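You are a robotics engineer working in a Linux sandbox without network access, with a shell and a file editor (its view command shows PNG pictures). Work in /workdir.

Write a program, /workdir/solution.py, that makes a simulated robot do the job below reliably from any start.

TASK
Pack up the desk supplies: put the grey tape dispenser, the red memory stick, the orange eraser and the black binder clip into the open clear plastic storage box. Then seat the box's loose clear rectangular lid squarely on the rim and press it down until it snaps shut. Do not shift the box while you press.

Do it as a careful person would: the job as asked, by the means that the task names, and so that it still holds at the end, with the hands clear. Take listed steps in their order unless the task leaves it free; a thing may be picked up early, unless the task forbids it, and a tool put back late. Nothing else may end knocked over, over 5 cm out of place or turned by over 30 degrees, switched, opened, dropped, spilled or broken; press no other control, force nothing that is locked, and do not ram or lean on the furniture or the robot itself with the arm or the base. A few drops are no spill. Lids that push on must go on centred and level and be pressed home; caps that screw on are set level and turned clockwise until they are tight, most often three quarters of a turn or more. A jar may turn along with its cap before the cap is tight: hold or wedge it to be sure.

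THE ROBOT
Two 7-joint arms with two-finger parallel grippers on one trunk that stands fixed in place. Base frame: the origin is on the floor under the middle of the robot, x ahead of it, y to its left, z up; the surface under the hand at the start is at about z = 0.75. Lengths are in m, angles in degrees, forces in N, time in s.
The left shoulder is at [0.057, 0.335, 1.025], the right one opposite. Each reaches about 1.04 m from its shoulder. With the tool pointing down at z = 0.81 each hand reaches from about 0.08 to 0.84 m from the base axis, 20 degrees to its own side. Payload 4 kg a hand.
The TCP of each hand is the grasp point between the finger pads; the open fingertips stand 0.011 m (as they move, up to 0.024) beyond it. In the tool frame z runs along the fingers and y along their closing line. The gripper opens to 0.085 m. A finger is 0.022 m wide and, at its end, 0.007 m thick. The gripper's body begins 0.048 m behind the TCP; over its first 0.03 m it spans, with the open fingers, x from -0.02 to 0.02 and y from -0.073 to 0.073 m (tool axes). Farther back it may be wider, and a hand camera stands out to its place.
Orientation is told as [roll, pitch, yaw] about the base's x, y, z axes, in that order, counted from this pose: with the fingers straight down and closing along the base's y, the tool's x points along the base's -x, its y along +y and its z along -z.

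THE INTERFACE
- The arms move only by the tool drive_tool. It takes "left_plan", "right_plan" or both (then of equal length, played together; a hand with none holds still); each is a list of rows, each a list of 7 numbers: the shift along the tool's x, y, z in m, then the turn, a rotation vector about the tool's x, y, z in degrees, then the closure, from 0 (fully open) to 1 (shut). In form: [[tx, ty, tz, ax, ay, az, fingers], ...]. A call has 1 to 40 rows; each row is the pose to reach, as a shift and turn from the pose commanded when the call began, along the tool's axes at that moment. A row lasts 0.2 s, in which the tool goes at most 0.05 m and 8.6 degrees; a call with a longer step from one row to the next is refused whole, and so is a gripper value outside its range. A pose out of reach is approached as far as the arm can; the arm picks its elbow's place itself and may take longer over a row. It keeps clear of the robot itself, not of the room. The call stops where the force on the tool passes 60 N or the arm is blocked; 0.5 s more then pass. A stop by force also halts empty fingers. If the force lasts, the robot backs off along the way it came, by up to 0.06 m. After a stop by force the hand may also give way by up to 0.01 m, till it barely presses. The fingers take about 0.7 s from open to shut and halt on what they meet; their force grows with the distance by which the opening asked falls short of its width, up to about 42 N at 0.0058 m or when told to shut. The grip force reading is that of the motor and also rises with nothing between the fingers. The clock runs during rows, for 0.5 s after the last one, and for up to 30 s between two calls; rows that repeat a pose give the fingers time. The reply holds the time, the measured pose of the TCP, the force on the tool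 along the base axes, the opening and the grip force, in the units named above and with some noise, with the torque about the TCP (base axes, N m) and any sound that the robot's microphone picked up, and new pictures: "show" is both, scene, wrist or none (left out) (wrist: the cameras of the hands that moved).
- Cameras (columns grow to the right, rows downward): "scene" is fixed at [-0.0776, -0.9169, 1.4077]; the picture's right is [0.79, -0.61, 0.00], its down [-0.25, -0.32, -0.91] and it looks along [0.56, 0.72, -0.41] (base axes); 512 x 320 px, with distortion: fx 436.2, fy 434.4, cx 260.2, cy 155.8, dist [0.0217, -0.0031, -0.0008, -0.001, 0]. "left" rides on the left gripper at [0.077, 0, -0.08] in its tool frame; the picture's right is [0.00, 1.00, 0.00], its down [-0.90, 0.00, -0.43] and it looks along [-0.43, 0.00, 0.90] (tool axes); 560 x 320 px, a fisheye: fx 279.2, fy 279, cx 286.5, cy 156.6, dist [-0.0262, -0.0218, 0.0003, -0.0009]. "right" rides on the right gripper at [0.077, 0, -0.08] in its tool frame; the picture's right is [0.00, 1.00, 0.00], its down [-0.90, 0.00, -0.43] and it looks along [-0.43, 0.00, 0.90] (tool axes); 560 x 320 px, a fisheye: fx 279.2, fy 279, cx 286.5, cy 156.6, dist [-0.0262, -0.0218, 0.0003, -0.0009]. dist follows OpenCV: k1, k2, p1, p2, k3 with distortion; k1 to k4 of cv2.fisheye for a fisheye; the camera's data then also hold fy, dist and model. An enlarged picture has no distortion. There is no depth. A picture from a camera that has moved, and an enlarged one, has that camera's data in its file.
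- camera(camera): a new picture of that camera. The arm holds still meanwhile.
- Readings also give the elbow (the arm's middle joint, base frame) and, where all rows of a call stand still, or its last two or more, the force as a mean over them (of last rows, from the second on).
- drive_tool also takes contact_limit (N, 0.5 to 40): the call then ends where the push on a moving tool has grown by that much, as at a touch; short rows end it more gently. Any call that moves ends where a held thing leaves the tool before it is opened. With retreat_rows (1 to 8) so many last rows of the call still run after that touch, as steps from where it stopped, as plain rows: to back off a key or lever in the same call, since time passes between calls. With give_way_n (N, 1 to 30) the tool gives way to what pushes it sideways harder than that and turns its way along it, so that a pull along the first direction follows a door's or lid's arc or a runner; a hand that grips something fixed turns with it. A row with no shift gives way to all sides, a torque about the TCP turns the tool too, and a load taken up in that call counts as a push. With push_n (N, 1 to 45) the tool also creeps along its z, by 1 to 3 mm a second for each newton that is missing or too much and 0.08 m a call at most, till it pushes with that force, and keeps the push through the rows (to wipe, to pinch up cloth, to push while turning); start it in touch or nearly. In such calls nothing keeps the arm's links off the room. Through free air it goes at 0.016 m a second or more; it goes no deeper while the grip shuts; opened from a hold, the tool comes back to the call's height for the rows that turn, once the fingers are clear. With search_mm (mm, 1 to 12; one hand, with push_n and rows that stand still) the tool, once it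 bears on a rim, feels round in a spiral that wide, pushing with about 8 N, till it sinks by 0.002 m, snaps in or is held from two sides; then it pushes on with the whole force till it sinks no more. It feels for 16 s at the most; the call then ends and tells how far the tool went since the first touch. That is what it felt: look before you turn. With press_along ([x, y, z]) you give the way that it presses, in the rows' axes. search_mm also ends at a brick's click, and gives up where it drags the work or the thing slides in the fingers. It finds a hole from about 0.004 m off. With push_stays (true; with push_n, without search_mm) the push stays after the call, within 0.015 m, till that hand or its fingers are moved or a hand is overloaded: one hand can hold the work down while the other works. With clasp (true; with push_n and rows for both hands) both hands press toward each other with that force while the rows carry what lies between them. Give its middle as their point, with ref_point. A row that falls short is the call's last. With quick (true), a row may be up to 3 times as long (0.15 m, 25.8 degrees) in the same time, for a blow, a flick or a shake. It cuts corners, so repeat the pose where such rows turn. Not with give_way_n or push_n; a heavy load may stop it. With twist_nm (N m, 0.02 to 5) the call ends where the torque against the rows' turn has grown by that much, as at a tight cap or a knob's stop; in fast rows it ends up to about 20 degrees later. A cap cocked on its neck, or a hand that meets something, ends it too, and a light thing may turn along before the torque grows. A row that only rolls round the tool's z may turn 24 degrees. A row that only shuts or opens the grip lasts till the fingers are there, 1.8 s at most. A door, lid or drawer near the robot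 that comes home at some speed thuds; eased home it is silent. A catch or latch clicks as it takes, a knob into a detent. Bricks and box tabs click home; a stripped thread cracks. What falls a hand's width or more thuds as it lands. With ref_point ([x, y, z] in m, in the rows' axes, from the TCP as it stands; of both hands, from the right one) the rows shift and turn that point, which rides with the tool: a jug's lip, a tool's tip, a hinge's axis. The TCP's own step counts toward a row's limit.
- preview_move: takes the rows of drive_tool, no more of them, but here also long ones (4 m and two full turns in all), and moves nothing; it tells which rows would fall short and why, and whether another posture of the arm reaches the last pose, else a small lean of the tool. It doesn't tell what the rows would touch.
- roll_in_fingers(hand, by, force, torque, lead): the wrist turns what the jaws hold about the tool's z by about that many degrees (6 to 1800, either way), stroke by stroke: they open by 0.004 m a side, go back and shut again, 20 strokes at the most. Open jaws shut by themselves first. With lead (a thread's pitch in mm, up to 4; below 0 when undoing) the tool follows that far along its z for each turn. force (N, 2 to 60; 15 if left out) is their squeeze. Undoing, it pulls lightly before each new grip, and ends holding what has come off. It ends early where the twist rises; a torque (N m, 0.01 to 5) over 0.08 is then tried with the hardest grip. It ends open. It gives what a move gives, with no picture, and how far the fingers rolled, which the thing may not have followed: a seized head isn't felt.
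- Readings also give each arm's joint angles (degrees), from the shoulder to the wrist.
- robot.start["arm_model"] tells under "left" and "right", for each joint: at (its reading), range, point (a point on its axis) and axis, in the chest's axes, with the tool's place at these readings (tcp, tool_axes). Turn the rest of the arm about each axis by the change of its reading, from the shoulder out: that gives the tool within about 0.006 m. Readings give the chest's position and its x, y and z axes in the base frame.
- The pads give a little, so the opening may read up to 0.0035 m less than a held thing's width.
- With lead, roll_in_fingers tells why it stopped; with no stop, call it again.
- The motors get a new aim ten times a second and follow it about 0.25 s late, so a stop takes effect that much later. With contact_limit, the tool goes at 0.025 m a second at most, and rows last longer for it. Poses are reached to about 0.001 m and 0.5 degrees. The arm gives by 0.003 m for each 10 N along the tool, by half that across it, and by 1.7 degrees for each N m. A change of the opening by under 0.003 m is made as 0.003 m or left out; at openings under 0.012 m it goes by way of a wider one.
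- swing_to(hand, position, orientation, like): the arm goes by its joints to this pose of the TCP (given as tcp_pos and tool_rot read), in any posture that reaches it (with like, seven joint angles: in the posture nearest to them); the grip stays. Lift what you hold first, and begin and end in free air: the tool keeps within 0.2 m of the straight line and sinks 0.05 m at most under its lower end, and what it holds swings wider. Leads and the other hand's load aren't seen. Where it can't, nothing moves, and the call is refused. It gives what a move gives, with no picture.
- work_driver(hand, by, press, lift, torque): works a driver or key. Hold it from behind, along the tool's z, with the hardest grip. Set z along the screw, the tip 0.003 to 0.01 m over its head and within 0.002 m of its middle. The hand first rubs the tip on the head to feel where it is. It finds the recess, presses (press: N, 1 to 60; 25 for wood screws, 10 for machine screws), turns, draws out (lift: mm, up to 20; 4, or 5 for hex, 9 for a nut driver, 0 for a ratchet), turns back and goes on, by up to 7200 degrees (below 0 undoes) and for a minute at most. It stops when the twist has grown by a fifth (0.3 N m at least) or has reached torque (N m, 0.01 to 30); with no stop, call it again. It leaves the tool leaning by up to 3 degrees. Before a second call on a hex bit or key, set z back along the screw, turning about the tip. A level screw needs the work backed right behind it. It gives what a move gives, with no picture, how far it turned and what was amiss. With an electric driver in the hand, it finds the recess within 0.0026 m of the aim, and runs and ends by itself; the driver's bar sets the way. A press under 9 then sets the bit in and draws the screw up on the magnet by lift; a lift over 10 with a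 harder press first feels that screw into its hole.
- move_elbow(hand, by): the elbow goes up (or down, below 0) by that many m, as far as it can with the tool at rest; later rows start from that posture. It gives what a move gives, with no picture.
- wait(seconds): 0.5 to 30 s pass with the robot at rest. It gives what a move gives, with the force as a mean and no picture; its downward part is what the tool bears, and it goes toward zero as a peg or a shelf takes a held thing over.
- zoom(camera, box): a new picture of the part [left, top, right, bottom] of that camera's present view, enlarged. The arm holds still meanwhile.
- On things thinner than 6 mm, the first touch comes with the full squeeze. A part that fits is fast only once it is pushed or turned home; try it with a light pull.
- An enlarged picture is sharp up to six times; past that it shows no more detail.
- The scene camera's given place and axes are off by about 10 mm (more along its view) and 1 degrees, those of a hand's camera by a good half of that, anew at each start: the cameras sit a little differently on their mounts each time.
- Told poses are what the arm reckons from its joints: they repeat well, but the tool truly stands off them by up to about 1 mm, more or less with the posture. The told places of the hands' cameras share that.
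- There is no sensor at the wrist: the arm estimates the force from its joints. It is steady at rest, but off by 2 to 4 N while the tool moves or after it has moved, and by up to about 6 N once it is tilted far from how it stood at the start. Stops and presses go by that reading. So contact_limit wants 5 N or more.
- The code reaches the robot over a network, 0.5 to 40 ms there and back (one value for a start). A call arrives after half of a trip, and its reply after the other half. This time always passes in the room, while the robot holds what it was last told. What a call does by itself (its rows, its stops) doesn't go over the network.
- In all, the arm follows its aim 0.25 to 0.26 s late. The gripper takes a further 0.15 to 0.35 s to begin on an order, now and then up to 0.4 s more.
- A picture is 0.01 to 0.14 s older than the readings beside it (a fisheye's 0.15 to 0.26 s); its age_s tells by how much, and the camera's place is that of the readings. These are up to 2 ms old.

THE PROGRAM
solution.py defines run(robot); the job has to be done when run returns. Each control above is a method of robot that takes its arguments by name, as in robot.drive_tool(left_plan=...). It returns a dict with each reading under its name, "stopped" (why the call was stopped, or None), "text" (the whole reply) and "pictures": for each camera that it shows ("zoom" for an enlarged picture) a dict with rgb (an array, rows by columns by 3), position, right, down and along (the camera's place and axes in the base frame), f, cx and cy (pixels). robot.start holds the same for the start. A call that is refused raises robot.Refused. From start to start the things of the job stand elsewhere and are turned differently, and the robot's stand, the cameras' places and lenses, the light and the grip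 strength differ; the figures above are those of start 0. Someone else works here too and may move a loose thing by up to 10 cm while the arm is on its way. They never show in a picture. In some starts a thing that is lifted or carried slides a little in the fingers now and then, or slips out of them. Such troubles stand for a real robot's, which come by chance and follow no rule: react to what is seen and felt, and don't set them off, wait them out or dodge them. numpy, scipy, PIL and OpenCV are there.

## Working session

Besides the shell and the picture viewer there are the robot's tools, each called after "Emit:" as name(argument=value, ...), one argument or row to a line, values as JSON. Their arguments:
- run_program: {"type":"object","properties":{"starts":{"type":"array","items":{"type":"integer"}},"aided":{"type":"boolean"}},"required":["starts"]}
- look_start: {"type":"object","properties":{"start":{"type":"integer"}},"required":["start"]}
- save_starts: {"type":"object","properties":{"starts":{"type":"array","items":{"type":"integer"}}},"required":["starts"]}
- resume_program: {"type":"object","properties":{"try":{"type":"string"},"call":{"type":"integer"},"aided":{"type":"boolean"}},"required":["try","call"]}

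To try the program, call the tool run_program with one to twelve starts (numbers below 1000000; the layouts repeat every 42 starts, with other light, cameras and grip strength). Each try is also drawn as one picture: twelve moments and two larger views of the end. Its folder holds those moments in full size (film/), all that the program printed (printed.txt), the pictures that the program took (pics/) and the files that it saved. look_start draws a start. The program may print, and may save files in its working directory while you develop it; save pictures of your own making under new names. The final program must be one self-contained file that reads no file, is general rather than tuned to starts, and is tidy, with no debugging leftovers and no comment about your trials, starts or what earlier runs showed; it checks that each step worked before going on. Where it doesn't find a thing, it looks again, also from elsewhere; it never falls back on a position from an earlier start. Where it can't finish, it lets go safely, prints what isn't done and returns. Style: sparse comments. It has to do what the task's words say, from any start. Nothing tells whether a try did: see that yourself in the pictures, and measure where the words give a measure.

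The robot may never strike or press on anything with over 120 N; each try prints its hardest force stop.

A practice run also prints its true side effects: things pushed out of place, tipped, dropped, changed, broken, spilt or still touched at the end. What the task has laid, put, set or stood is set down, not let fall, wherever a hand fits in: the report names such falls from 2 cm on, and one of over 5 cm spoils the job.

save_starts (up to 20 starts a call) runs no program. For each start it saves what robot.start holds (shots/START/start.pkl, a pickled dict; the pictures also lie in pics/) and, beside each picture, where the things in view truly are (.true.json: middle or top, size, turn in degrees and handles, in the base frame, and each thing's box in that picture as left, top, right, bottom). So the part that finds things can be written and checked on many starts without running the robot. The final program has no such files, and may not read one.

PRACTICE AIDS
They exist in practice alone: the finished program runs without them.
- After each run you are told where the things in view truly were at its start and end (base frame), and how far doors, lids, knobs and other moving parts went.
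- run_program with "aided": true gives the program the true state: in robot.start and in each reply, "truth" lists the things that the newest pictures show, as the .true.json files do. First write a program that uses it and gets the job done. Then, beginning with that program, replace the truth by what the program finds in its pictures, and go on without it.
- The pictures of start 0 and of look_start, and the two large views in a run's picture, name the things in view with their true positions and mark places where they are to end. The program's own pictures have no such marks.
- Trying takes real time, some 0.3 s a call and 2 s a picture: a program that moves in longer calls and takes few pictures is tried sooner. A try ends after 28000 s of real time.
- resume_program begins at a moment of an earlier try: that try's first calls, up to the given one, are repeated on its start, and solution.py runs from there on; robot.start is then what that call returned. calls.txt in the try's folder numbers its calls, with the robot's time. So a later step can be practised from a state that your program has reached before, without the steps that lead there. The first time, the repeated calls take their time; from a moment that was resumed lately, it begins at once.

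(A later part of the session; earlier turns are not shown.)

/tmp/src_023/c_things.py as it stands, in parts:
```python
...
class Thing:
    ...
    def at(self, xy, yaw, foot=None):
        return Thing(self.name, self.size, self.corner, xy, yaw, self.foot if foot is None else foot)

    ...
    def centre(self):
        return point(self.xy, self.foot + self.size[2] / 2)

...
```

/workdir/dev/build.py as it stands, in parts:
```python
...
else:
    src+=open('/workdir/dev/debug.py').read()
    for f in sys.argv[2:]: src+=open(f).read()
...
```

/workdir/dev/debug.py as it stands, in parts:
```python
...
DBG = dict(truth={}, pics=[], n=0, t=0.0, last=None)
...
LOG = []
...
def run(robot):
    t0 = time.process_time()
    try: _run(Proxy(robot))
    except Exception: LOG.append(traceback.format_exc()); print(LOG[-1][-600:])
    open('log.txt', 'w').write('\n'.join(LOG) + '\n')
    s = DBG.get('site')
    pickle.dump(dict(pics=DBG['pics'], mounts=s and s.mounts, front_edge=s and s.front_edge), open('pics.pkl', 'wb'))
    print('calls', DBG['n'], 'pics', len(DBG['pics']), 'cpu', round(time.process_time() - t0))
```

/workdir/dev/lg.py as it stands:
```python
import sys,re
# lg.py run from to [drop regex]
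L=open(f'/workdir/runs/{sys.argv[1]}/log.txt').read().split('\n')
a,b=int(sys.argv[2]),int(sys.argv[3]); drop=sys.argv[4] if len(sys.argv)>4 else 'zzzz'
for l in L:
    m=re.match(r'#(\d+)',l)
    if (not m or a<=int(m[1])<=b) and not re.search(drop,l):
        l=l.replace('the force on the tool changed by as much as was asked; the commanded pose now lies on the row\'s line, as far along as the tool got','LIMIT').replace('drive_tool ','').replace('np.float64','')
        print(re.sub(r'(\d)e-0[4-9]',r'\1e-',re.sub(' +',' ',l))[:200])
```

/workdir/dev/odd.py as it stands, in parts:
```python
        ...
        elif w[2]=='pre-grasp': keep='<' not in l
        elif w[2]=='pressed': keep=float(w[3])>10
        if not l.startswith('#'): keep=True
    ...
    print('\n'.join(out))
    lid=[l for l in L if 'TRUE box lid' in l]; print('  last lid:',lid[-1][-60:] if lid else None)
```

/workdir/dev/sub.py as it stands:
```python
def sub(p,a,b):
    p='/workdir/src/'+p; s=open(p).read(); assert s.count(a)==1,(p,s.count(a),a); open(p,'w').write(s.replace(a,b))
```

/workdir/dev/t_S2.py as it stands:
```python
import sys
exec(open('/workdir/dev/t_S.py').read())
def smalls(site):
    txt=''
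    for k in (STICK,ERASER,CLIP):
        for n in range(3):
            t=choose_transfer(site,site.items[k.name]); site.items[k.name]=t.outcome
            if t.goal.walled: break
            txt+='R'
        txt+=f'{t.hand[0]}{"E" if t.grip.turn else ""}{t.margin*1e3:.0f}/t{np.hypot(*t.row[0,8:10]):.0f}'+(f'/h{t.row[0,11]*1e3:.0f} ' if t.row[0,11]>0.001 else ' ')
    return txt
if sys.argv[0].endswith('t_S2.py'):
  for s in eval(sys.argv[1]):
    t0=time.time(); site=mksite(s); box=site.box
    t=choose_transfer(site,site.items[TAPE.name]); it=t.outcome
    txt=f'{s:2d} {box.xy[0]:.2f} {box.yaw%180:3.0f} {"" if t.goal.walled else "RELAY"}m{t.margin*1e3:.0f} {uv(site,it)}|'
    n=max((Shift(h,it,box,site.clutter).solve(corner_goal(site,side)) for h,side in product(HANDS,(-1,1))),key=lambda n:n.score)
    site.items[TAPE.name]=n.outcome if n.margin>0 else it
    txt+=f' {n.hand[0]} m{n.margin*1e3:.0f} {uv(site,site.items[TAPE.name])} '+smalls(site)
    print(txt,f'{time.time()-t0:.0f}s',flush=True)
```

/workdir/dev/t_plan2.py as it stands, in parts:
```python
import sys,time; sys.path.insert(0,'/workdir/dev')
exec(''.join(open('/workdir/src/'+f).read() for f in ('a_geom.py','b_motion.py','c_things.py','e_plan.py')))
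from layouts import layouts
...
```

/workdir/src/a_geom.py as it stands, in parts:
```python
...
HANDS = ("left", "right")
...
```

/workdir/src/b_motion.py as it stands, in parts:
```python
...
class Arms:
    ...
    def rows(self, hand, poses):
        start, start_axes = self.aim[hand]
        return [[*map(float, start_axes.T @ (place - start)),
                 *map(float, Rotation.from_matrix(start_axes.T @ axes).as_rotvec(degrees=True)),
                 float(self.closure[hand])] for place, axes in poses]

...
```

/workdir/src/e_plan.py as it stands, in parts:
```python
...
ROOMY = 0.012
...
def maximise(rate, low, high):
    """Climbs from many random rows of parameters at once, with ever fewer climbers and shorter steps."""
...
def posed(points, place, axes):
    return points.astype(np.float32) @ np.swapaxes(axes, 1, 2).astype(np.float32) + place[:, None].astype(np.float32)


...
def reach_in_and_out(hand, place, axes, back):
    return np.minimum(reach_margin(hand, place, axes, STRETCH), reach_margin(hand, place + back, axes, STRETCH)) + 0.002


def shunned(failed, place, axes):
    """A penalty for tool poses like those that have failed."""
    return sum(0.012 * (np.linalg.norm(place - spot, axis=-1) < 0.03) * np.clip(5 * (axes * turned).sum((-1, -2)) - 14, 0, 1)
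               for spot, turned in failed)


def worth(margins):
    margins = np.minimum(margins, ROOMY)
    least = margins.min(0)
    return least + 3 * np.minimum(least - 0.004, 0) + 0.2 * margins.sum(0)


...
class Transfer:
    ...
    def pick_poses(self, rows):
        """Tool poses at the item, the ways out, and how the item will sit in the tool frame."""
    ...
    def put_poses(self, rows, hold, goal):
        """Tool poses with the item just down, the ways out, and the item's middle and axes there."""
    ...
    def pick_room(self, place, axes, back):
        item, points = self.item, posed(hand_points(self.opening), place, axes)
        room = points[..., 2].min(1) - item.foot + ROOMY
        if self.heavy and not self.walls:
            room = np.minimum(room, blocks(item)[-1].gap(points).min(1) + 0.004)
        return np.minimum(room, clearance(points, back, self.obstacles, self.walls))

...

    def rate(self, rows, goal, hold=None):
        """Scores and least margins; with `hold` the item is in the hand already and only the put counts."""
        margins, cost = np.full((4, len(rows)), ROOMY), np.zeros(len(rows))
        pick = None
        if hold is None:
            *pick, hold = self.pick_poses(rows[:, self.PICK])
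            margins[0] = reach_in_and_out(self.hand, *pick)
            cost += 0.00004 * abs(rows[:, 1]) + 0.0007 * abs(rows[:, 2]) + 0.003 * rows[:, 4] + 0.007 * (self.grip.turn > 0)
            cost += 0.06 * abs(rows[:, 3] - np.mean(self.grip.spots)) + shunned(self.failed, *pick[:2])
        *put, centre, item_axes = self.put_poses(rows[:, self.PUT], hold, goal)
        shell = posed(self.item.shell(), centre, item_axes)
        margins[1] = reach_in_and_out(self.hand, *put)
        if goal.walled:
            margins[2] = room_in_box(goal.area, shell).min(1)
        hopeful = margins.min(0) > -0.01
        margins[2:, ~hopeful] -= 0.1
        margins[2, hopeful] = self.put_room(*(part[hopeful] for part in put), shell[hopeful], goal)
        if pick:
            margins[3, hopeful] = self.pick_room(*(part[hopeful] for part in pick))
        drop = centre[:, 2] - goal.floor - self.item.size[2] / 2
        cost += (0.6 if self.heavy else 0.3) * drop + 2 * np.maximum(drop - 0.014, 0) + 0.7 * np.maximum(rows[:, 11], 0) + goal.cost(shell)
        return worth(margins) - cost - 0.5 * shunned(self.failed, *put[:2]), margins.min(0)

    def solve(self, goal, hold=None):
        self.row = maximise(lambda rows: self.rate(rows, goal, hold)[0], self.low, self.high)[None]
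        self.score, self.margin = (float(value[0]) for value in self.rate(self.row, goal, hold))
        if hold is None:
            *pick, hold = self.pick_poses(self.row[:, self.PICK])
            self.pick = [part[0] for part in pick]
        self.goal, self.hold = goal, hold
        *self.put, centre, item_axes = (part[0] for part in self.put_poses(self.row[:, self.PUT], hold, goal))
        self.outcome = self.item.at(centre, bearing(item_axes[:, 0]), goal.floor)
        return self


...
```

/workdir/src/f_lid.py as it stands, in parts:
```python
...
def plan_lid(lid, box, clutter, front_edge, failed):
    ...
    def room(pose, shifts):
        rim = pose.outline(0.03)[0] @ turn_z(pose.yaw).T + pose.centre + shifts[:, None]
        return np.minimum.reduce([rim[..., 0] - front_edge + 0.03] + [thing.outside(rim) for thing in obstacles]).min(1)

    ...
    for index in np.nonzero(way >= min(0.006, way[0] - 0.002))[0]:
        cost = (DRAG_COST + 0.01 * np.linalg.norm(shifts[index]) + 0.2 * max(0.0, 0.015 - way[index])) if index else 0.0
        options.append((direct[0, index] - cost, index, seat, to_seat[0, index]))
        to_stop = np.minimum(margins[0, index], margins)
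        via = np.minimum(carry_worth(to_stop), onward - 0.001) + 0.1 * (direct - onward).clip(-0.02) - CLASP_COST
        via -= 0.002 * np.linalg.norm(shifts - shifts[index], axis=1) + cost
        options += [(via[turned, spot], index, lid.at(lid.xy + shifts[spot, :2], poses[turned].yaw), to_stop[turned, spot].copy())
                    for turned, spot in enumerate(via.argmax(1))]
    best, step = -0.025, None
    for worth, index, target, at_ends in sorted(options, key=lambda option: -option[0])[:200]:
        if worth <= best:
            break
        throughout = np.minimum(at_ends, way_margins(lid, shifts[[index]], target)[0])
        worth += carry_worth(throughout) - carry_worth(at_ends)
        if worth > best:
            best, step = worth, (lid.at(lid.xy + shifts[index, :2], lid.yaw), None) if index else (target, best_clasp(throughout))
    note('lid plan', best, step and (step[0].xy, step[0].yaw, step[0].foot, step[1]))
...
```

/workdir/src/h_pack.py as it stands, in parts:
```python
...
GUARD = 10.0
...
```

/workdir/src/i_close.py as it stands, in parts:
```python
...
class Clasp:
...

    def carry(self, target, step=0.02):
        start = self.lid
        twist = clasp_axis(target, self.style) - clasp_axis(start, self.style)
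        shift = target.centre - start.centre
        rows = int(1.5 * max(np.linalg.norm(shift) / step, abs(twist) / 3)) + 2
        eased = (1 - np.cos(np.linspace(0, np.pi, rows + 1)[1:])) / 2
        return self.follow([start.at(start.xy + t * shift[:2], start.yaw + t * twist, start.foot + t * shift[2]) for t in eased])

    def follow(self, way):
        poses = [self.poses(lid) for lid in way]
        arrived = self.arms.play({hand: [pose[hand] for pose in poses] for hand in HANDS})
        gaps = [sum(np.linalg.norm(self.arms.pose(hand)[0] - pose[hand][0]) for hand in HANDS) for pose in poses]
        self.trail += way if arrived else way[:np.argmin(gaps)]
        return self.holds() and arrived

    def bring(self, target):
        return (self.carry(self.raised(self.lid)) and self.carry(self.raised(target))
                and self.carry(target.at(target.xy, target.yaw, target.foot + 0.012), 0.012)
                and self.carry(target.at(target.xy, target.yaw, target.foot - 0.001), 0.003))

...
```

```bash
cd /workdir; PYTHONPATH=dev python - <<'E'
from sub import sub
sub('f_lid.py','best, step = -0.025, None','best, step = -0.06, None')
sub('i_close.py','def carry(self, target, step=0.02):','def carry(self, target, step=0.02, **options):')
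sub('i_close.py','''        return self.follow([start.at(start.xy + t * shift[:2], start.yaw + t * twist, start.foot + t * shift[2]) for t in eased])

    def follow(self, way):''','''        way = [start.at(start.xy + t * shift[:2], start.yaw + t * twist, start.foot + t * shift[2]) for t in eased]
        return self.follow(way, **options)

    def follow(self, way, **options):''')
sub('i_close.py','''for hand in HANDS})
        gaps''','''for hand in HANDS}, **options)
        gaps''')
sub('i_close.py','''target.foot + 0.012), 0.012)''','''target.foot + 0.012), 0.012, contact_limit=1.5 * GUARD)''')
sub('e_plan.py','''    def rate(self, rows, goal, hold=None):
        """Scores and least margins; with `hold` the item is in the hand already and only the put counts."""
        margins, cost = np.full((4, len(rows)), ROOMY), np.zeros(len(rows))
        pick = None
        if hold is None:
            *pick, hold = self.pick_poses(rows[:, self.PICK])
            margins[0] = reach_in_and_out(self.hand, *pick)
            cost += 0.00004 * abs(rows[:, 1]) + 0.0007 * abs(rows[:, 2]) + 0.003 * rows[:, 4] + 0.007 * (self.grip.turn > 0)
            cost += 0.06 * abs(rows[:, 3] - np.mean(self.grip.spots)) + shunned(self.failed, *pick[:2])
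        *put, centre, item_axes = self.put_poses(rows[:, self.PUT], hold, goal)
        shell = posed(self.item.shell(), centre, item_axes)
        margins[1] = reach_in_and_out(self.hand, *put)
''','''    def rate(self, rows, goal):
        """The rows' scores, and their least margins of reach and room."""
        *pick, hold = self.pick_poses(rows[:, self.PICK])
        *put, centre, item_axes = self.put_poses(rows[:, self.PUT], hold, goal)
        shell = posed(self.item.shell(), centre, item_axes)
        margins = np.full((4, len(rows)), ROOMY)
        margins[:2] = reach_in_and_out(self.hand, *pick), reach_in_and_out(self.hand, *put)
''')
sub('e_plan.py','''        if pick:
            margins[3, hopeful] = self.pick_room(*(part[hopeful] for part in pick))
        drop = centre[:, 2] - goal.floor - self.item.size[2] / 2
        cost += (0.6 if self.heavy else 0.3) * drop + 2 * np.maximum(drop - 0.014, 0) + 0.7 * np.maximum(rows[:, 11], 0) + goal.cost(shell)
        return worth(margins) - cost - 0.5 * shunned(self.failed, *put[:2]), margins.min(0)

    def solve(self, goal, hold=None):
        self.row = maximise(lambda rows: self.rate(rows, goal, hold)[0], self.low, self.high)[None]
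        self.score, self.margin = (float(value[0]) for value in self.rate(self.row, goal, hold))
        if hold is None:
            *pick, hold = self.pick_poses(self.row[:, self.PICK])
            self.pick = [part[0] for part in pick]
        self.goal, self.hold = goal, hold
        *self.put, centre, item_axes = (part[0] for part in self.put_poses(self.row[:, self.PUT], hold, goal))
''','''        margins[3, hopeful] = self.pick_room(*(part[hopeful] for part in pick))
        _, pitch, roll, spot, blend = rows[:, self.PICK].T
        awkward_pick = (0.00004 * abs(pitch) + 0.0007 * abs(roll) + 0.003 * blend + 0.007 * (self.grip.turn > 0)
                        + 0.06 * abs(spot - np.mean(self.grip.spots)) + shunned(self.failed, *pick[:2]))
        drop, hover = centre[:, 2] - goal.floor - self.item.size[2] / 2, np.maximum(rows[:, -1], 0)
        awkward_put = ((0.6 if self.heavy else 0.3) * drop + 2 * np.maximum(drop - 0.014, 0) + 0.7 * hover
                       + goal.cost(shell) + 0.5 * shunned(self.failed, *put[:2]))
        return worth(margins) - awkward_pick - awkward_put, margins.min(0)

    def solve(self, goal):
        self.goal, self.row = goal, maximise(lambda rows: self.rate(rows, goal)[0], self.low, self.high)[None]
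        self.score, self.margin = (float(value[0]) for value in self.rate(self.row, goal))
        *pick, self.hold = self.pick_poses(self.row[:, self.PICK])
        self.pick = [part[0] for part in pick]
        *self.put, centre, item_axes = (part[0] for part in self.put_poses(self.row[:, self.PUT], self.hold, goal))
''')
E
python - <<'E'
s=open('/workdir/dev/debug.py').read()
s=s.replace("""    open('log.txt', 'w')""","""    for n in ('box lid', 'storage box'):
        t = DBG['truth'].get(n)
        if t: LOG.append(f"#999 t0 FINAL {n} {t['centre']} {t['yaw']} {t.get('tilt')} {t.get('foot_top_z')}")
    open('log.txt', 'w')""")
open('/workdir/dev/debug.py','w').write(s)
s=open('/workdir/dev/odd.py').read()
s=s.replace("if 'TRUE box lid' in l","if 'FINAL box lid' in l or 'TRUE box lid' in l").replace("keep=float(w[3])>10","keep=float(w[3])>30")
open('/workdir/dev/odd.py','w').write(s)
E
OMP_NUM_THREADS=1 python dev/t_S2.py 'range(3,5)'; python dev/build.py dev
```

```text
 3 0.77 103 m4 [-27. -10.]| l m-4 [-27. -10.] Rr4/t18 rE7/t21 l1/t21  15s
 4 0.79  41 m6 [-13.  -1.]| r m4 [-27.  35.] r10/t29 r7/t19 l10/t22  8s
1639 lines
```

Emit:
run_program(
  starts=[42,43,44,45,46,47,48,49,50,51,52,53],
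  aided=true,
)

```text
start 42: the program ran to its end; ended at 375 s after 160 calls; force stops 0; side effects: none; picture: runs/038_start42/film.png
truly, at the start (base frame, m): tape dispenser middle [0.507, -0.267, 0.786], turned 55.0 degrees; storage box middle [0.768, -0.091, 0.801], turned -104.0 degrees; memory stick middle [0.518, 0.179, 0.755], turned 144.0 degrees; eraser middle [0.588, -0.011, 0.756], turned 78.0 degrees; binder clip middle [0.578, 0.447, 0.758], turned -168.0 degrees
truly, at the end (base frame, m): tape dispenser middle [0.725, -0.104, 0.79], turned -106.0 degrees; storage box middle [0.767, -0.09, 0.801], turned -105.0 degrees; memory stick middle [0.812, -0.023, 0.759], turned 159.0 degrees; eraser middle [0.799, -0.117, 0.76], turned 78.0 degrees; binder clip middle [0.811, -0.061, 0.762], turned 80.0 degrees
truly, parts that move: stapler arm turns from -22 (shut) to 0 (open) degrees: -22 at the start, -22 to -22 on the way, -22 at the end; clip box lid turns from 0 (shut) to 150 (open) degrees: -0 at the start, -0 to -0 on the way, -0 at the end; clear report folder cover flap turns from 0 (shut) to 180 (open) degrees: -0 at the start, -0 to -0 on the way, -0 at the end; left cable flap turns from 0 (shut) to 100 (open) degrees: -0 at the start, -0 to -0 on the way, -0 at the end
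The box is packed and shut.
calls 160 pics 37 cpu 35

start 43: the program ran to its end; ended at 474 s after 207 calls; force stops 0; side effects: none; picture: runs/038_start43/film.png
truly, at the start (base frame, m): tape dispenser middle [0.558, -0.388, 0.786], turned -157.0 degrees; storage box middle [0.756, -0.127, 0.801], turned 5.0 degrees; memory stick middle [0.698, 0.229, 0.755], turned -164.0 degrees; eraser middle [0.727, -0.288, 0.756], turned 173.0 degrees; binder clip middle [0.732, 0.126, 0.758], turned 146.0 degrees
truly, at the end (base frame, m): tape dispenser middle [0.733, -0.165, 0.79], turned -175.0 degrees; storage box middle [0.756, -0.126, 0.801], turned 5.0 degrees; memory stick middle [0.827, -0.091, 0.759], turned -92.0 degrees; eraser middle [0.727, -0.095, 0.76], turned 179.0 degrees; binder clip middle [0.807, -0.092, 0.767], turned 175.0 degrees
truly, parts that move: stapler arm turns from -22 (shut) to 0 (open) degrees: -22 at the start, -22 to -22 on the way, -22 at the end; clip box lid turns from 0 (shut) to 150 (open) degrees: -0 at the start, -0 to -0 on the way, -0 at the end; clear report folder cover flap turns from 0 (shut) to 180 (open) degrees: -0 at the start, -0 to -0 on the way, -0 at the end; left cable flap turns from 0 (shut) to 100 (open) degrees: -0 at the start, -0 to -0 on the way, -0 at the end
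The box is packed and shut.
calls 207 pics 44 cpu 36

start 44: the program ran to its end; ended at 433 s after 178 calls; force stops 0; side effects: none; picture: runs/038_start44/film.png
truly, at the start (base frame, m): tape dispenser middle [0.628, -0.258, 0.786], turned 171.0 degrees; storage box middle [0.839, -0.005, 0.801], turned 53.0 degrees; memory stick middle [0.61, 0.209, 0.755], turned 132.0 degrees; eraser middle [0.639, 0.012, 0.756], turned 41.0 degrees; binder clip middle [0.692, 0.224, 0.758], turned -100.0 degrees
truly, at the end (base frame, m): tape dispenser middle [0.796, -0.002, 0.79], turned -127.0 degrees; storage box middle [0.842, -0.005, 0.801], turned 53.0 degrees; memory stick middle [0.915, 0.04, 0.759], turned 141.0 degrees; eraser middle [0.875, -0.01, 0.76], turned -39.0 degrees; binder clip middle [0.854, -0.05, 0.762], turned 53.0 degrees
truly, parts that move: stapler arm turns from -22 (shut) to 0 (open) degrees: -22 at the start, -22 to -22 on the way, -22 at the end; clip box lid turns from 0 (shut) to 150 (open) degrees: -0 at the start, -0 to -0 on the way, -0 at the end; clear report folder cover flap turns from 0 (shut) to 180 (open) degrees: -0 at the start, -0 to -0 on the way, -0 at the end; left cable flap turns from 0 (shut) to 100 (open) degrees: -0 at the start, -0 to -0 on the way, -0 at the end
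The box is packed and shut.
calls 178 pics 41 cpu 40

start 45: the program ran to its end; ended at 529 s after 220 calls; force stops 0; side effects: none; picture: runs/038_start45/film.png
truly, at the start (base frame, m): tape dispenser middle [0.573, -0.162, 0.786], turned 123.0 degrees; storage box middle [0.771, -0.091, 0.801], turned 103.0 degrees; memory stick middle [0.589, 0.339, 0.755], turned -53.0 degrees; eraser middle [0.72, -0.302, 0.756], turned 85.0 degrees; binder clip middle [0.516, 0.122, 0.758], turned -150.0 degrees
truly, at the end (base frame, m): tape dispenser middle [0.792, -0.111, 0.79], turned -77.0 degrees; storage box middle [0.769, -0.091, 0.801], turned 103.0 degrees; memory stick middle [0.728, -0.028, 0.759], turned -176.0 degrees; eraser middle [0.734, -0.124, 0.76], turned 104.0 degrees; binder clip middle [0.72, -0.05, 0.767], turned 98.0 degrees
truly, parts that move: stapler arm turns from -22 (shut) to 0 (open) degrees: -22 at the start, -22 to -22 on the way, -22 at the end; clip box lid turns from 0 (shut) to 150 (open) degrees: -0 at the start, -0 to -0 on the way, -0 at the end; clear report folder cover flap turns from 0 (shut) to 180 (open) degrees: -0 at the start, -0 to -0 on the way, -0 at the end
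The box is packed and shut.
calls 220 pics 39 cpu 53

start 46: the program ran to its end; ended at 499 s after 221 calls; force stops 0; side effects: none; picture: runs/038_start46/film.png
truly, at the start (base frame, m): tape dispenser middle [0.686, -0.383, 0.786], turned -35.0 degrees; storage box middle [0.79, -0.05, 0.801], turned 41.0 degrees; memory stick middle [0.618, 0.122, 0.755], turned 2.0 degrees; eraser middle [0.556, -0.078, 0.756], turned 114.0 degrees; binder clip middle [0.595, 0.231, 0.758], turned 125.0 degrees
truly, at the end (base frame, m): tape dispenser middle [0.749, -0.034, 0.79], turned 42.0 degrees; storage box middle [0.783, -0.049, 0.801], turned 41.0 degrees; memory stick middle [0.855, -0.029, 0.759], turned -1.0 degrees; eraser middle [0.801, -0.093, 0.76], turned 41.0 degrees; binder clip middle [0.779, -0.097, 0.771], turned 32.0 degrees
truly, parts that move: stapler arm turns from -22 (shut) to 0 (open) degrees: -22 at the start, -22 to -22 on the way, -22 at the end; clip box lid turns from 0 (shut) to 150 (open) degrees: -0 at the start, -0 to -0 on the way, -0 at the end; clear report folder cover flap turns from 0 (shut) to 180 (open) degrees: -0 at the start, -0 to -0 on the way, -0 at the end; left cable flap turns from 0 (shut) to 100 (open) degrees: -0 at the start, -0 to -0 on the way, -0 at the end
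The box is packed and shut.
calls 221 pics 43 cpu 37

start 47: the program ran to its end; ended at 478 s after 193 calls; force stops 0; side effects: none; picture: runs/038_start47/film.png
truly, at the start (base frame, m): tape dispenser middle [0.699, -0.257, 0.786], turned 128.0 degrees; storage box middle [0.721, -0.039, 0.801], turned 148.0 degrees; memory stick middle [0.576, 0.313, 0.755], turned 50.0 degrees; eraser middle [0.529, 0.002, 0.756], turned 63.0 degrees; binder clip middle [0.64, 0.13, 0.758], turned -137.0 degrees
truly, at the end (base frame, m): tape dispenser middle [0.686, -0.058, 0.79], turned -32.0 degrees; storage box middle [0.722, -0.038, 0.801], turned 149.0 degrees; memory stick middle [0.799, -0.048, 0.759], turned -111.0 degrees; eraser middle [0.737, 0.006, 0.76], turned 149.0 degrees; binder clip middle [0.754, -0.015, 0.771], turned 149.0 degrees
truly, parts that move: stapler arm turns from -22 (shut) to 0 (open) degrees: -22 at the start, -22 to -22 on the way, -22 at the end; clip box lid turns from 0 (shut) to 150 (open) degrees: -0 at the start, -0 to -0 on the way, -0 at the end; clear report folder cover flap turns from 0 (shut) to 180 (open) degrees: -0 at the start, -0 to -0 on the way, -0 at the end; left cable flap turns from 0 (shut) to 100 (open) degrees: -0 at the start, -0 to -0 on the way, -0 at the end
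The box is packed and shut.
calls 193 pics 45 cpu 51

start 48: the program ran to its end; ended at 526 s after 224 calls; force stops 0; side effects: none; picture: runs/038_start48/film.png
truly, at the start (base frame, m): tape dispenser middle [0.64, -0.411, 0.786], turned -169.0 degrees; storage box middle [0.757, -0.032, 0.801], turned 144.0 degrees; memory stick middle [0.511, 0.344, 0.755], turned 20.0 degrees; eraser middle [0.58, -0.21, 0.756], turned 157.0 degrees; binder clip middle [0.567, 0.488, 0.758], turned 109.0 degrees
truly, at the end (base frame, m): tape dispenser middle [0.717, -0.052, 0.79], turned 144.0 degrees; storage box middle [0.757, -0.033, 0.801], turned 144.0 degrees; memory stick middle [0.779, -0.012, 0.759], turned 57.0 degrees; eraser middle [0.836, -0.064, 0.76], turned 73.0 degrees; binder clip middle [0.804, -0.039, 0.77], turned -137.0 degrees; clear report folder cover flap middle [0.643, -0.626, 0.754], turned to -0.0 degrees (shut 0.0, open 180.0); report folder middle [0.643, -0.627, 0.753], turned 90.0 degrees
truly, parts that move: clear report folder cover flap turns from 0 (shut) to 180 (open) degrees: -0 at the start, -0 to -0 on the way, -0 at the end; stapler arm turns from -22 (shut) to 0 (open) degrees: -22 at the start, -22 to -22 on the way, -22 at the end; clip box lid turns from 0 (shut) to 150 (open) degrees: -0 at the start, -0 to -0 on the way, -0 at the end; display book cover flap turns from 0 (shut) to 180 (open) degrees: -0 at the start, -0 to -0 on the way, -0 at the end; left cable flap turns from 0 (shut) to 100 (open) degrees: -0 at the start, -0 to -0 on the way, -0 at the end
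The box is packed and shut.
calls 224 pics 47 cpu 39

start 49: the program ran to its end; ended at 413 s after 166 calls; force stops 0; side effects: none; picture: runs/038_start49/film.png
truly, at the start (base frame, m): tape dispenser middle [0.569, -0.347, 0.786], turned 122.0 degrees; storage box middle [0.73, -0.109, 0.801], turned -23.0 degrees; memory stick middle [0.605, 0.283, 0.755], turned -27.0 degrees; eraser middle [0.7, -0.399, 0.756], turned -83.0 degrees; binder clip middle [0.712, 0.061, 0.758], turned 2.0 degrees
truly, at the end (base frame, m): tape dispenser middle [0.694, -0.134, 0.79], turned -25.0 degrees; storage box middle [0.73, -0.109, 0.801], turned -23.0 degrees; memory stick middle [0.802, -0.115, 0.759], turned 43.0 degrees; eraser middle [0.718, -0.062, 0.76], turned -23.0 degrees; binder clip middle [0.787, -0.104, 0.77], turned 152.0 degrees
truly, parts that move: stapler arm turns from -22 (shut) to 0 (open) degrees: -22 at the start, -22 to -22 on the way, -22 at the end; clip box lid turns from 0 (shut) to 150 (open) degrees: -0 at the start, -0 to -0 on the way, -0 at the end; clear report folder cover flap turns from 0 (shut) to 180 (open) degrees: -0 at the start, -0 to -0 on the way, -0 at the end; left cable flap turns from 0 (shut) to 100 (open) degrees: -0 at the start, -0 to -0 on the way, -0 at the end
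The box is packed and shut.
calls 166 pics 41 cpu 42

start 50: the program ran to its end; ended at 471 s after 197 calls; force stops 0; side effects: none; picture: runs/038_start50/film.png
truly, at the start (base frame, m): tape dispenser middle [0.542, -0.356, 0.786], turned -161.0 degrees; storage box middle [0.833, -0.086, 0.801], turned 86.0 degrees; memory stick middle [0.539, 0.275, 0.755], turned -128.0 degrees; eraser middle [0.651, -0.04, 0.756], turned -168.0 degrees; binder clip middle [0.558, 0.179, 0.758], turned -3.0 degrees
truly, at the end (base frame, m): tape dispenser middle [0.861, -0.108, 0.79], turned 84.0 degrees; storage box middle [0.833, -0.081, 0.801], turned 84.0 degrees; memory stick middle [0.818, -0.002, 0.759], turned 156.0 degrees; eraser middle [0.8, -0.074, 0.76], turned 178.0 degrees; binder clip middle [0.798, -0.111, 0.762], turned 82.0 degrees
truly, parts that move: stapler arm turns from -22 (shut) to 0 (open) degrees: -22 at the start, -22 to -22 on the way, -22 at the end; clip box lid turns from 0 (shut) to 150 (open) degrees: -0 at the start, -0 to -0 on the way, -0 at the end; clear report folder cover flap turns from 0 (shut) to 180 (open) degrees: -0 at the start, -0 to -0 on the way, -0 at the end; left cable flap turns from 0 (shut) to 100 (open) degrees: -0 at the start, -0 to -0 on the way, -0 at the end
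The box is packed and shut.
calls 197 pics 45 cpu 44

start 51: the program ran to its end; ended at 424 s after 180 calls; force stops 0; side effects: none; picture: runs/038_start51/film.png
truly, at the start (base frame, m): tape dispenser middle [0.691, -0.446, 0.786], turned 31.0 degrees; storage box middle [0.83, -0.099, 0.801], turned -156.0 degrees; memory stick middle [0.594, 0.182, 0.755], turned -155.0 degrees; eraser middle [0.632, -0.113, 0.756], turned 123.0 degrees; binder clip middle [0.738, 0.314, 0.758], turned -144.0 degrees
truly, at the end (base frame, m): tape dispenser middle [0.797, -0.072, 0.79], turned 25.0 degrees; storage box middle [0.828, -0.098, 0.801], turned -156.0 degrees; memory stick middle [0.915, -0.088, 0.759], turned 121.0 degrees; eraser middle [0.839, -0.128, 0.76], turned 113.0 degrees; binder clip middle [0.897, -0.096, 0.767], turned 33.0 degrees
truly, parts that move: stapler arm turns from -22 (shut) to 0 (open) degrees: -22 at the start, -22 to -22 on the way, -22 at the end; clip box lid turns from 0 (shut) to 150 (open) degrees: -0 at the start, -0 to -0 on the way, -0 at the end; clear report folder cover flap turns from 0 (shut) to 180 (open) degrees: -0 at the start, -0 to -0 on the way, -0 at the end; display book cover flap turns from 0 (shut) to 180 (open) degrees: -0 at the start, -0 to -0 on the way, -0 at the end; left cable flap turns from 0 (shut) to 100 (open) degrees: -0 at the start, -0 to -0 on the way, -0 at the end
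The box is packed and shut.
calls 180 pics 43 cpu 46

start 52: the program ran to its end; ended at 481 s after 202 calls; force stops 0; side effects: none; picture: runs/038_start52/film.png
truly, at the start (base frame, m): tape dispenser middle [0.601, -0.413, 0.786], turned -111.0 degrees; storage box middle [0.82, -0.133, 0.801], turned -2.0 degrees; memory stick middle [0.581, 0.094, 0.755], turned -101.0 degrees; eraser middle [0.798, -0.257, 0.756], turned 178.0 degrees; binder clip middle [0.661, 0.361, 0.758], turned 94.0 degrees
truly, at the end (base frame, m): tape dispenser middle [0.799, -0.166, 0.79], turned -3.0 degrees; storage box middle [0.821, -0.13, 0.801], turned -2.0 degrees; memory stick middle [0.896, -0.109, 0.759], turned -93.0 degrees; eraser middle [0.811, -0.101, 0.76], turned 89.0 degrees; binder clip middle [0.866, -0.102, 0.762], turned 170.0 degrees
truly, parts that move: stapler arm turns from -22 (shut) to 0 (open) degrees: -22 at the start, -22 to -22 on the way, -22 at the end; clip box lid turns from 0 (shut) to 150 (open) degrees: -0 at the start, -0 to -0 on the way, -0 at the end; clear report folder cover flap turns from 0 (shut) to 180 (open) degrees: -0 at the start, -0 to -0 on the way, -0 at the end; display book cover flap turns from 0 (shut) to 180 (open) degrees: -0 at the start, -0 to -0 on the way, -0 at the end; left cable flap turns from 0 (shut) to 100 (open) degrees: -0 at the start, -0 to -0 on the way, -0 at the end
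The box is packed and shut.
calls 202 pics 47 cpu 55

start 53: the program ran to its end; ended at 387 s after 166 calls; force stops 0; side effects: none; picture: runs/038_start53/film.png
truly, at the start (base frame, m): tape dispenser middle [0.698, -0.345, 0.786], turned 20.0 degrees; storage box middle [0.793, -0.102, 0.801], turned -165.0 degrees; memory stick middle [0.533, 0.178, 0.755], turned -106.0 degrees; eraser middle [0.492, -0.152, 0.756], turned -103.0 degrees; binder clip middle [0.695, 0.333, 0.758], turned -138.0 degrees
truly, at the end (base frame, m): tape dispenser middle [0.785, -0.143, 0.79], turned 14.0 degrees; storage box middle [0.794, -0.102, 0.801], turned -165.0 degrees; memory stick middle [0.858, -0.057, 0.759], turned -66.0 degrees; eraser middle [0.79, -0.072, 0.76], turned 105.0 degrees; binder clip middle [0.834, -0.06, 0.766], turned -155.0 degrees
truly, parts that move: stapler arm turns from -22 (shut) to 0 (open) degrees: -22 at the start, -22 to -22 on the way, -22 at the end; clip box lid turns from 0 (shut) to 150 (open) degrees: -0 at the start, -0 to -0 on the way, -0 at the end; clear report folder cover flap turns from 0 (shut) to 180 (open) degrees: -0 at the start, -0 to -0 on the way, -0 at the end; left cable flap turns from 0 (shut) to 100 (open) degrees: -0 at the start, -0 to -0 on the way, -0 at the end
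The box is packed and shut.
calls 166 pics 42 cpu 39
```

```bash
cd /workdir; python dev/odd.py 038 150
```

```text
== 038_start42
#155 t364 square up [1.66 1.36 1.46 1.36] [0 0 0]
  last lid:  FINAL box lid [0.766, -0.09, 0.851] -105.0 0 [0.846, 0.856]
== 038_start43
#63 t137 gripped 0.0000 0.0190 <memory 0.697,0.230,-164 err 51.1,51.1,5.5>
#185 t424 square up [1.21 3.01 5.41 3.01] [-0.996 -0.0867 0]
#202 t462 square up [0.913 0.613 0.713 0.913] [0 0 0]
  last lid: FINAL box lid [0.756, -0.126, 0.851] -175.0 0 [0.846, 0.856]
== 038_start44
#34 t73 gripped 0.0607 0.0580 <tape d 0.628,-0.258,172 err -0.3,0.1,1.0>
#38 t84 put 0.0047 0.0595 [-1.2 -2.4 1.2] <tape d 0.827,-0.020,-127 err -0.9,-0.6,0.6>
#92 t207 plan binder clip left 0 -0.0127 0.0001 
  last lid: FINAL box lid [0.841, -0.005, 0.851] -127.0 0 [0.846, 0.856]
== 038_start45
#45 t104 plan memory stick left 0 -0.0194 -0.0009 
#50 t122 gripped 0.0000 0.0190 <memory 0.589,0.339,-53 err -50.0,18.7,-7.0>
#56 t131 plan memory stick left 0 -0.0222 -0.0020 
#65 t164 put 0.0058 0.0186 [-1.1 1.5 8.6] <memory 0.532,-0.038,-180 err -0.3,0.7,0.0>
#103 t245 plan binder clip right 0 -0.0011 0.0017 
#164 t398 square up [3.96 5.06 6.76 2.46] [-0.746 -1.2 0]
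#181 t436 square up [4.06 1.76 -0.54 1.46] [-0.228 0.974 0]
#198 t476 square up [4.16 1.76 -0.0402 1.76] [-0.228 0.974 0]
#215 t518 square up [-1.74 -1.84 -1.74 -1.84] [0 0 0]
  last lid: 0 FINAL box lid [0.769, -0.091, 0.85] -77.0 0 [0.845, 0.855]
== 038_start46
#35 t72 SAYS stopped in row 6 (right hand): the held thing left the tool; the commanded pose is now the measured one (r [0.673 -0.374 0.878] [1.4 1.2 
#182 t411 square up [7.94 7.84 4.84 4.64] [0.107 1.41 0]
#199 t450 square up [4.24 6.54 4.34 1.74] [-0.651 0.759 0]
#216 t487 square up [2.24 1.94 1.84 1.94] [0 0 0]
  last lid: FINAL box lid [0.782, -0.048, 0.851] -139.0 0 [0.846, 0.856]
== 038_start47
#38 t88 put 0.0046 0.0580 [0.4 -0.3 2.5] <tape d 0.704,-0.026,-31 err 0.7,0.8,0.5>
#87 t218 put 0.0070 0.0620 [-0.2 -0.8 10] <eraser 0.737,0.006,148 err -0.5,0.0,0.4>
#101 t249 gripped 0.0000 0.0320 <binder 0.643,0.130,-47 err 55.0,41.9,-8.5>
#105 t254 close look binder clip <binder 0.597,0.092,-30 err 9.2,4.1,9.2> 0.9102
#188 t466 square up [-0.0204 0.0796 -0.0204 0.18] [0 0 0]
  last lid:  FINAL box lid [0.722, -0.038, 0.851] -31.0 0 [0.846, 0.856]
== 038_start48
#109 t258 close look binder clip
#202 t474 square up [4.61 2.21 0.313 2.21] [-0.811 0.585 0]
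#219 t514 square up [-0.187 -0.187 -0.287 -0.187] [0 0 0]
  last lid:  FINAL box lid [0.757, -0.033, 0.851] -36.0 0 [0.846, 0.856]
== 038_start49
#83 t205 gripped 0.0000 0.0220 <eraser 0.700,-0.399,-83 err -26.3,-75.7,3.7>
  last lid: t0 FINAL box lid [0.73, -0.11, 0.851] 157.0 0 [0.846, 0.856]
== 038_start50
#38 t86 put 0.0074 0.0580 [-1.6 4.2 3.1] <tape d 0.848,-0.113,86 err -2.0,-2.5,0.3>
#45 t101 plan memory stick left 0 -0.0112 0.0007 
#192 t458 square up [0.108 0.108 0.108 0.108] [0 0 0]
  last lid:  FINAL box lid [0.833, -0.081, 0.851] -95.0 0 [0.846, 0.856]
== 038_start51

  last lid: FINAL box lid [0.828, -0.097, 0.851] -156.0 0 [0.846, 0.856]
== 038_start52
#34 t72 gripped 0.0000 0.0580 <tape d 0.603,-0.413,-111 err -83.8,13.7,5.0>
#88 t190 plan eraser right 0 -0.0278 -0.0034 
#118 t270 plan binder clip left 0 -0.0144 0.0001 
  last lid: 0 FINAL box lid [0.821, -0.13, 0.851] 178.0 0 [0.846, 0.856]
== 038_start53
#33 t71 SAYS stopped in row 12 (right hand): LIMIT (r [0.696 -0.345 0.809] [-2.6 -3.6 1.4])
#119 t267 close look binder clip
  last lid: FINAL box lid [0.794, -0.102, 0.851] -164.0 0 [0.846, 0.856]
```

```bash
cd /workdir; python dev/lg.py 038_start45 128 225 'moved\?|eased|follow|SAYS.*LIMIT|pressed 5' | cut -c1-150; echo; python dev/lg.py 038_start46 145 225 'moved\?|eased|follow|SAYS.*LIMIT|pressed 5' | cut -c1-150
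```

```text
#129 t311 TRUE box lid [0.696, 0.225, 0.755] -90 tilt 0 [0.75, 0.76]
#133 t320 outline right <storag 0.769,-0.093,103 err 0.9,-1.0,0.2> 0.8396
#136 t327 outline left <lid 0.695,0.225,90 err 0.3,-1.0,0.3> 0.8545
#136 t327 lid plan 0.0008 ([0.769 -0.093] 103.2 0.8460 ((0 0) {'left': (15.0), 'right': (24.0)}))
#141 t344 clasp 0.0089 [0.9 4 -0.3] [0.2 -5.5 3] <lid 0.695,0.225,90 err -0.7,0.0,-0.7>
#142 t344 TRUE box lid [0.696, 0.226, 0.886] -90 tilt 0 [0.88, 0.891]
#142 t347 clasp 0.0089 [0 4.8 -3.8] [0.3 -3.8 0.4] <lid 0.695,0.225,90 err -0.7,-1.0,0.3>
#143 t347 TRUE box lid [0.77, -0.093, 0.886] -77 tilt 1 [0.879, 0.893]
#143 t353 clasp 0.0093 [-2.2 5.8 0] [1.3 -5.4 0.5] <lid 0.769,-0.093,103 err -1.1,0.0,0.2>
#144 t353 TRUE box lid [0.77, -0.093, 0.863] -77 tilt 1 [0.856, 0.871]
#144 t354 clasp 0.0088 [-1.4 4.4 0.4] [2.5 -5.5 0.5] <lid 0.769,-0.093,103 err -1.1,0.0,0.2>
#145 t354 TRUE box lid [0.77, -0.093, 0.856] -77 tilt 2 [0.846, 0.867]
#145 t356 clasp 0.0096 [-0.9 4.6 2.9] [2.2 -6.4 3.1] <lid 0.769,-0.093,103 err -1.1,0.0,0.2>
#151 t369 SAYS stopped in row 8 (right hand): LIMIT (r [0.771 -0.0923 0.886] [-1.4 -1.3 0.2] [5 58 -35 54 37 56 -18])
#154 t376 SAYS stopped in row 10 (right hand): LIMIT (r [0.753 -0.0192 0.886] [0.1 -1 2.6] [13 59 -32 50 36 57 -23])
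#157 t383 SAYS stopped in row 7 (right hand): LIMIT (r [0.722 -0.105 0.888] [-0.2 -1.1 2.2] [3 51 -33 68 35 48 -22])
#160 t390 SAYS stopped in row 6 (right hand): LIMIT (r [0.787 -0.166 0.889] [-0.2 -0.8 1.8] [-1 57 -34 54 33 55 -10])
#163 t397 SAYS stopped in row 11 (right hand): LIMIT (r [0.819 -0.081 0.885] [0.2 0.6 3.8] [10 66 -31 34 32 64 -10])
#164 t398 square up [3.96 5.06 6.76 2.46] [-0.746 -1.2 0]
#166 t402 SAYS stopped in row 8 (right hand): LIMIT (r [0.789 -0.0624 0.887] [-0.3 0 1.6] [11 62 -30 42 32 60 -14])
#168 t404 TRUE box lid [0.769, -0.097, 0.853] -77 tilt 2 [0.844, 0.862]
#168 t406 slid [-0.0035 -0.0055 -0.0026] [2.4 0.7 7]
#171 t412 SAYS stopped in row 8 (right hand): LIMIT (r [0.754 -0.0192 0.887] [2.4 -0.6 2.7] [16 59 -28 49 32 57 -21])
#174 t420 SAYS stopped in row 9 (right hand): LIMIT (r [0.721 -0.104 0.884] [0.8 -1.1 1.9] [5 50 -28 69 31 46 -20])
#177 t428 SAYS stopped in row 11 (right hand): LIMIT (r [0.788 -0.165 0.882] [0.4 -1 2.9] [0 57 -30 55 28 53 -8])
#180 t435 SAYS stopped in row 11 (right hand): LIMIT (r [0.819 -0.0803 0.884] [0 -0.2 2.1] [12 66 -27 32 28 64 -8])
#181 t436 square up [4.06 1.76 -0.54 1.46] [-0.228 0.974 0]
#183 t442 SAYS stopped in row 10 (right hand): LIMIT (r [0.776 -0.117 0.883] [0.6 -0.4 1.9] [6 56 -26 55 27 52 -12])
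#185 t445 slid [0.0006 0.0012 -0.0003] [-2.3 -6.5 10.8]
#186 t445 TRUE box lid [0.767, -0.092, 0.854] -77 tilt 2 [0.846, 0.862]
#188 t453 SAYS stopped in row 9 (right hand): LIMIT (r [0.753 -0.0192 0.887] [-0.1 -0.4 2.6] [17 58 -23 50 27 55 -19])
#191 t460 SAYS stopped in row 10 (right hand): LIMIT (r [0.722 -0.104 0.884] [0.1 -1.8 2.5] [7 50 -24 69 26 46 -16])
#194 t468 SAYS stopped in row 10 (right hand): LIMIT (r [0.787 -0.166 0.882] [-1.5 0 2.2] [2 56 -25 55 24 52 -5])
#197 t475 SAYS stopped in row 9 (right hand): LIMIT (r [0.819 -0.0811 0.884] [0.1 0 2.9] [12 65 -23 33 23 63 -7])
#198 t476 square up [4.16 1.76 -0.0402 1.76] [-0.228 0.974 0]
#200 t482 SAYS stopped in row 10 (right hand): LIMIT (r [0.777 -0.117 0.884] [0.7 -2.2 2.9] [7 56 -23 54 23 52 -9])
#202 t483 TRUE box lid [0.768, -0.091, 0.85] -77 tilt 0 [0.845, 0.855]
#202 t485 SAYS heard: snap (r [0.776 -0.115 0.881] [0.2 -5 7.1] [8 56 -22 55 23 51 -10])
#202 t485 slid [-0.0004 0.002 -0.0032] [0.2 -5 7.1]
#205 t493 SAYS stopped in row 11 (right hand): LIMIT (r [0.753 -0.0192 0.881] [0.8 -1 1.9] [18 57 -19 50 23 54 -18])
#208 t501 SAYS stopped in row 11 (right hand): LIMIT (r [0.721 -0.104 0.881] [-0.1 -0.5 1] [9 49 -20 69 22 44 -14])
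#211 t509 SAYS stopped in row 11 (right hand): LIMIT (r [0.788 -0.166 0.881] [0.5 -1.8 2.7] [3 56 -22 55 20 51 -3])
#214 t517 SAYS stopped in row 11 (right hand): LIMIT (r [0.819 -0.0803 0.881] [-0.2 -1.1 2.3] [13 65 -19 34 20 62 -6])
#215 t518 square up [-1.74 -1.84 -1.74 -1.84] [0 0 0]
#217 t524 SAYS stopped in row 18 (right hand): LIMIT (r [0.771 -0.0925 0.881] [-1.5 -1.4 4.2] [11 55 -18 55 20 51 -10])
#217 t524 pressed 20 [0.000482 -2.21e- -0.00174] [-1.5 -1.4 4.2] True


#145 t320 TRUE box lid [0.751, 0.202, 0.766] -120 tilt 1 [0.758, 0.773]
#145 t326 clasp 0.0095 [3.4 5.7 -0.8] [-0.8 -5.1 -0.1] <lid 0.751,0.200,60 err 0.0,-2.0,-0.3>
#146 t326 TRUE box lid [0.752, 0.202, 0.755] -120 tilt 0 [0.75, 0.76]
#146 t328 clasp 0.0091 [3.1 5.8 0.1] [-2.8 -5.7 4.2] <lid 0.751,0.200,60 err -1.0,-2.0,-0.3>
#151 t337 outline right <storag 0.781,-0.052,41 err -0.2,-1.6,-0.3> 0.8679
#154 t344 outline left <lid 0.750,0.202,60 err -1.1,1.8,-0.5> 0.8364
#154 t344 lid plan 0.0200 ([0.781 -0.0516] 40.65 0.8460 ((0 0) {'left': (42.0), 'right': (36.0)}))
#159 t361 clasp 0.0076 [3.1 6.3 -1] [-2.9 -3.3 1.7] <lid 0.750,0.202,60 err -2.1,0.8,-0.5>
#160 t361 TRUE box lid [0.753, 0.201, 0.886] -119 tilt 0 [0.88, 0.892]
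#160 t364 clasp 0.0082 [2.1 6.6 -0.9] [-1.7 -5 -0.1] <lid 0.750,0.202,60 err -3.1,0.8,-1.5>
#161 t364 TRUE box lid [0.784, -0.053, 0.887] -138 tilt 0 [0.881, 0.893]
#161 t368 clasp 0.0081 [4.4 4.8 -0.6] [-3.9 -4.7 0.2] <lid 0.781,-0.052,41 err -3.2,1.4,-1.3>
#162 t368 TRUE box lid [0.783, -0.053, 0.863] -138 tilt 0 [0.857, 0.869]
#162 t370 clasp 0.0079 [2.6 3.6 -1.5] [-2.8 -3.1 -0.8] <lid 0.781,-0.052,41 err -2.2,1.4,-1.3>
#163 t370 TRUE box lid [0.784, -0.053, 0.854] -138 tilt 3 [0.844, 0.864]
#163 t372 clasp 0.0083 [2.4 3.7 2.5] [-2.3 -5.4 2.8] <lid 0.781,-0.052,41 err -3.2,1.4,-1.3>
#164 t372 TRUE box lid [0.782, -0.055, 0.856] -139 tilt 3 [0.844, 0.869]
#169 t384 SAYS stopped in row 8 (right hand): LIMIT (r [0.779 -0.0529 0.89] [0.1 0 0.9] [-146 -55 -145 62 -45 44 28])
#172 t390 SAYS stopped in row 7 (right hand): LIMIT (r [0.836 -0.0038 0.89] [1.8 -0.1 2] [-149 -66 -141 36 -43 55 15])
#175 t396 SAYS stopped in row 6 (right hand): LIMIT (r [0.746 -0.0143 0.89] [0.2 0.7 2.3] [-140 -54 -142 66 -45 43 25])
#178 t404 SAYS stopped in row 9 (right hand): LIMIT (r [0.722 -0.102 0.887] [0.8 0.3 1.2] [-146 -47 -146 81 -50 35 42])
#181 t411 SAYS stopped in row 8 (right hand): LIMIT (r [0.811 -0.091 0.887] [1.7 0.3 2] [-150 -58 -142 56 -48 48 32])
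#182 t411 square up [7.94 7.84 4.84 4.64] [0.107 1.41 0]
#184 t416 SAYS stopped in row 8 (right hand): LIMIT (r [0.776 -0.0871 0.888] [1.8 -1 1.9] [-147 -54 -142 67 -51 43 36])
#186 t417 TRUE box lid [0.785, -0.052, 0.853] -139 tilt 3 [0.844, 0.862]
#186 t419 slid [0.0018 0.0029 -0.0026] [-1.2 -4.5 9.4]
#189 t427 SAYS stopped in row 9 (right hand): LIMIT (r [0.836 -0.0044 0.887] [0.6 0.6 1.5] [-148 -68 -136 35 -48 57 16])
#192 t434 SAYS stopped in row 8 (right hand): LIMIT (r [0.746 -0.015 0.889] [0.6 0.7 1.6] [-138 -55 -137 66 -51 44 28])
#195 t441 SAYS stopped in row 8 (right hand): LIMIT (r [0.721 -0.101 0.887] [0.2 0 1.8] [-143 -48 -141 81 -55 38 44])
#198 t449 SAYS stopped in row 10 (right hand): LIMIT (r [0.811 -0.0902 0.884] [0.7 0.4 1.4] [-149 -59 -139 57 -53 48 34])
#199 t450 square up [4.24 6.54 4.34 1.74] [-0.651 0.759 0]
#201 t453 SAYS stopped in row 9 (right hand): LIMIT (r [0.795 -0.0718 0.886] [0.2 -0.6 2.2] [-146 -58 -138 60 -53 47 33])
#203 t457 slid [-0.0003 0.0007 -0.0006] [2.2 -3.9 9.7]
#204 t457 TRUE box lid [0.782, -0.049, 0.851] -139 tilt 0 [0.846, 0.856]
#204 t458 SAYS heard: snap (r [0.79 -0.0667 0.898] [0.1 0.1 0.5] [-145 -57 -136 59 -52 49 32])
#206 t464 SAYS stopped in row 11 (right hand): LIMIT (r [0.835 -0.0029 0.885] [-0.2 0.3 0.3] [-147 -68 -133 35 -51 58 16])
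#209 t471 SAYS stopped in row 9 (right hand): LIMIT (r [0.746 -0.0147 0.884] [0.4 -1 1.9] [-136 -56 -134 67 -54 45 30])
#212 t479 SAYS stopped in row 9 (right hand): LIMIT (r [0.722 -0.101 0.884] [0.4 0 3] [-141 -49 -137 81 -58 39 46])
#215 t486 SAYS stopped in row 10 (right hand): LIMIT (r [0.81 -0.0907 0.884] [2.3 0.6 2.7] [-148 -60 -134 57 -57 51 35])
#216 t487 square up [2.24 1.94 1.84 1.94] [0 0 0]
#218 t494 SAYS stopped in row 18 (right hand): LIMIT (r [0.779 -0.0526 0.884] [0.3 -0.1 3] [-142 -58 -133 62 -58 48 34])
#218 t494 pressed 20 [0.000654 -2.74e- 0.00194] [0.3 -0.1 3] True
```

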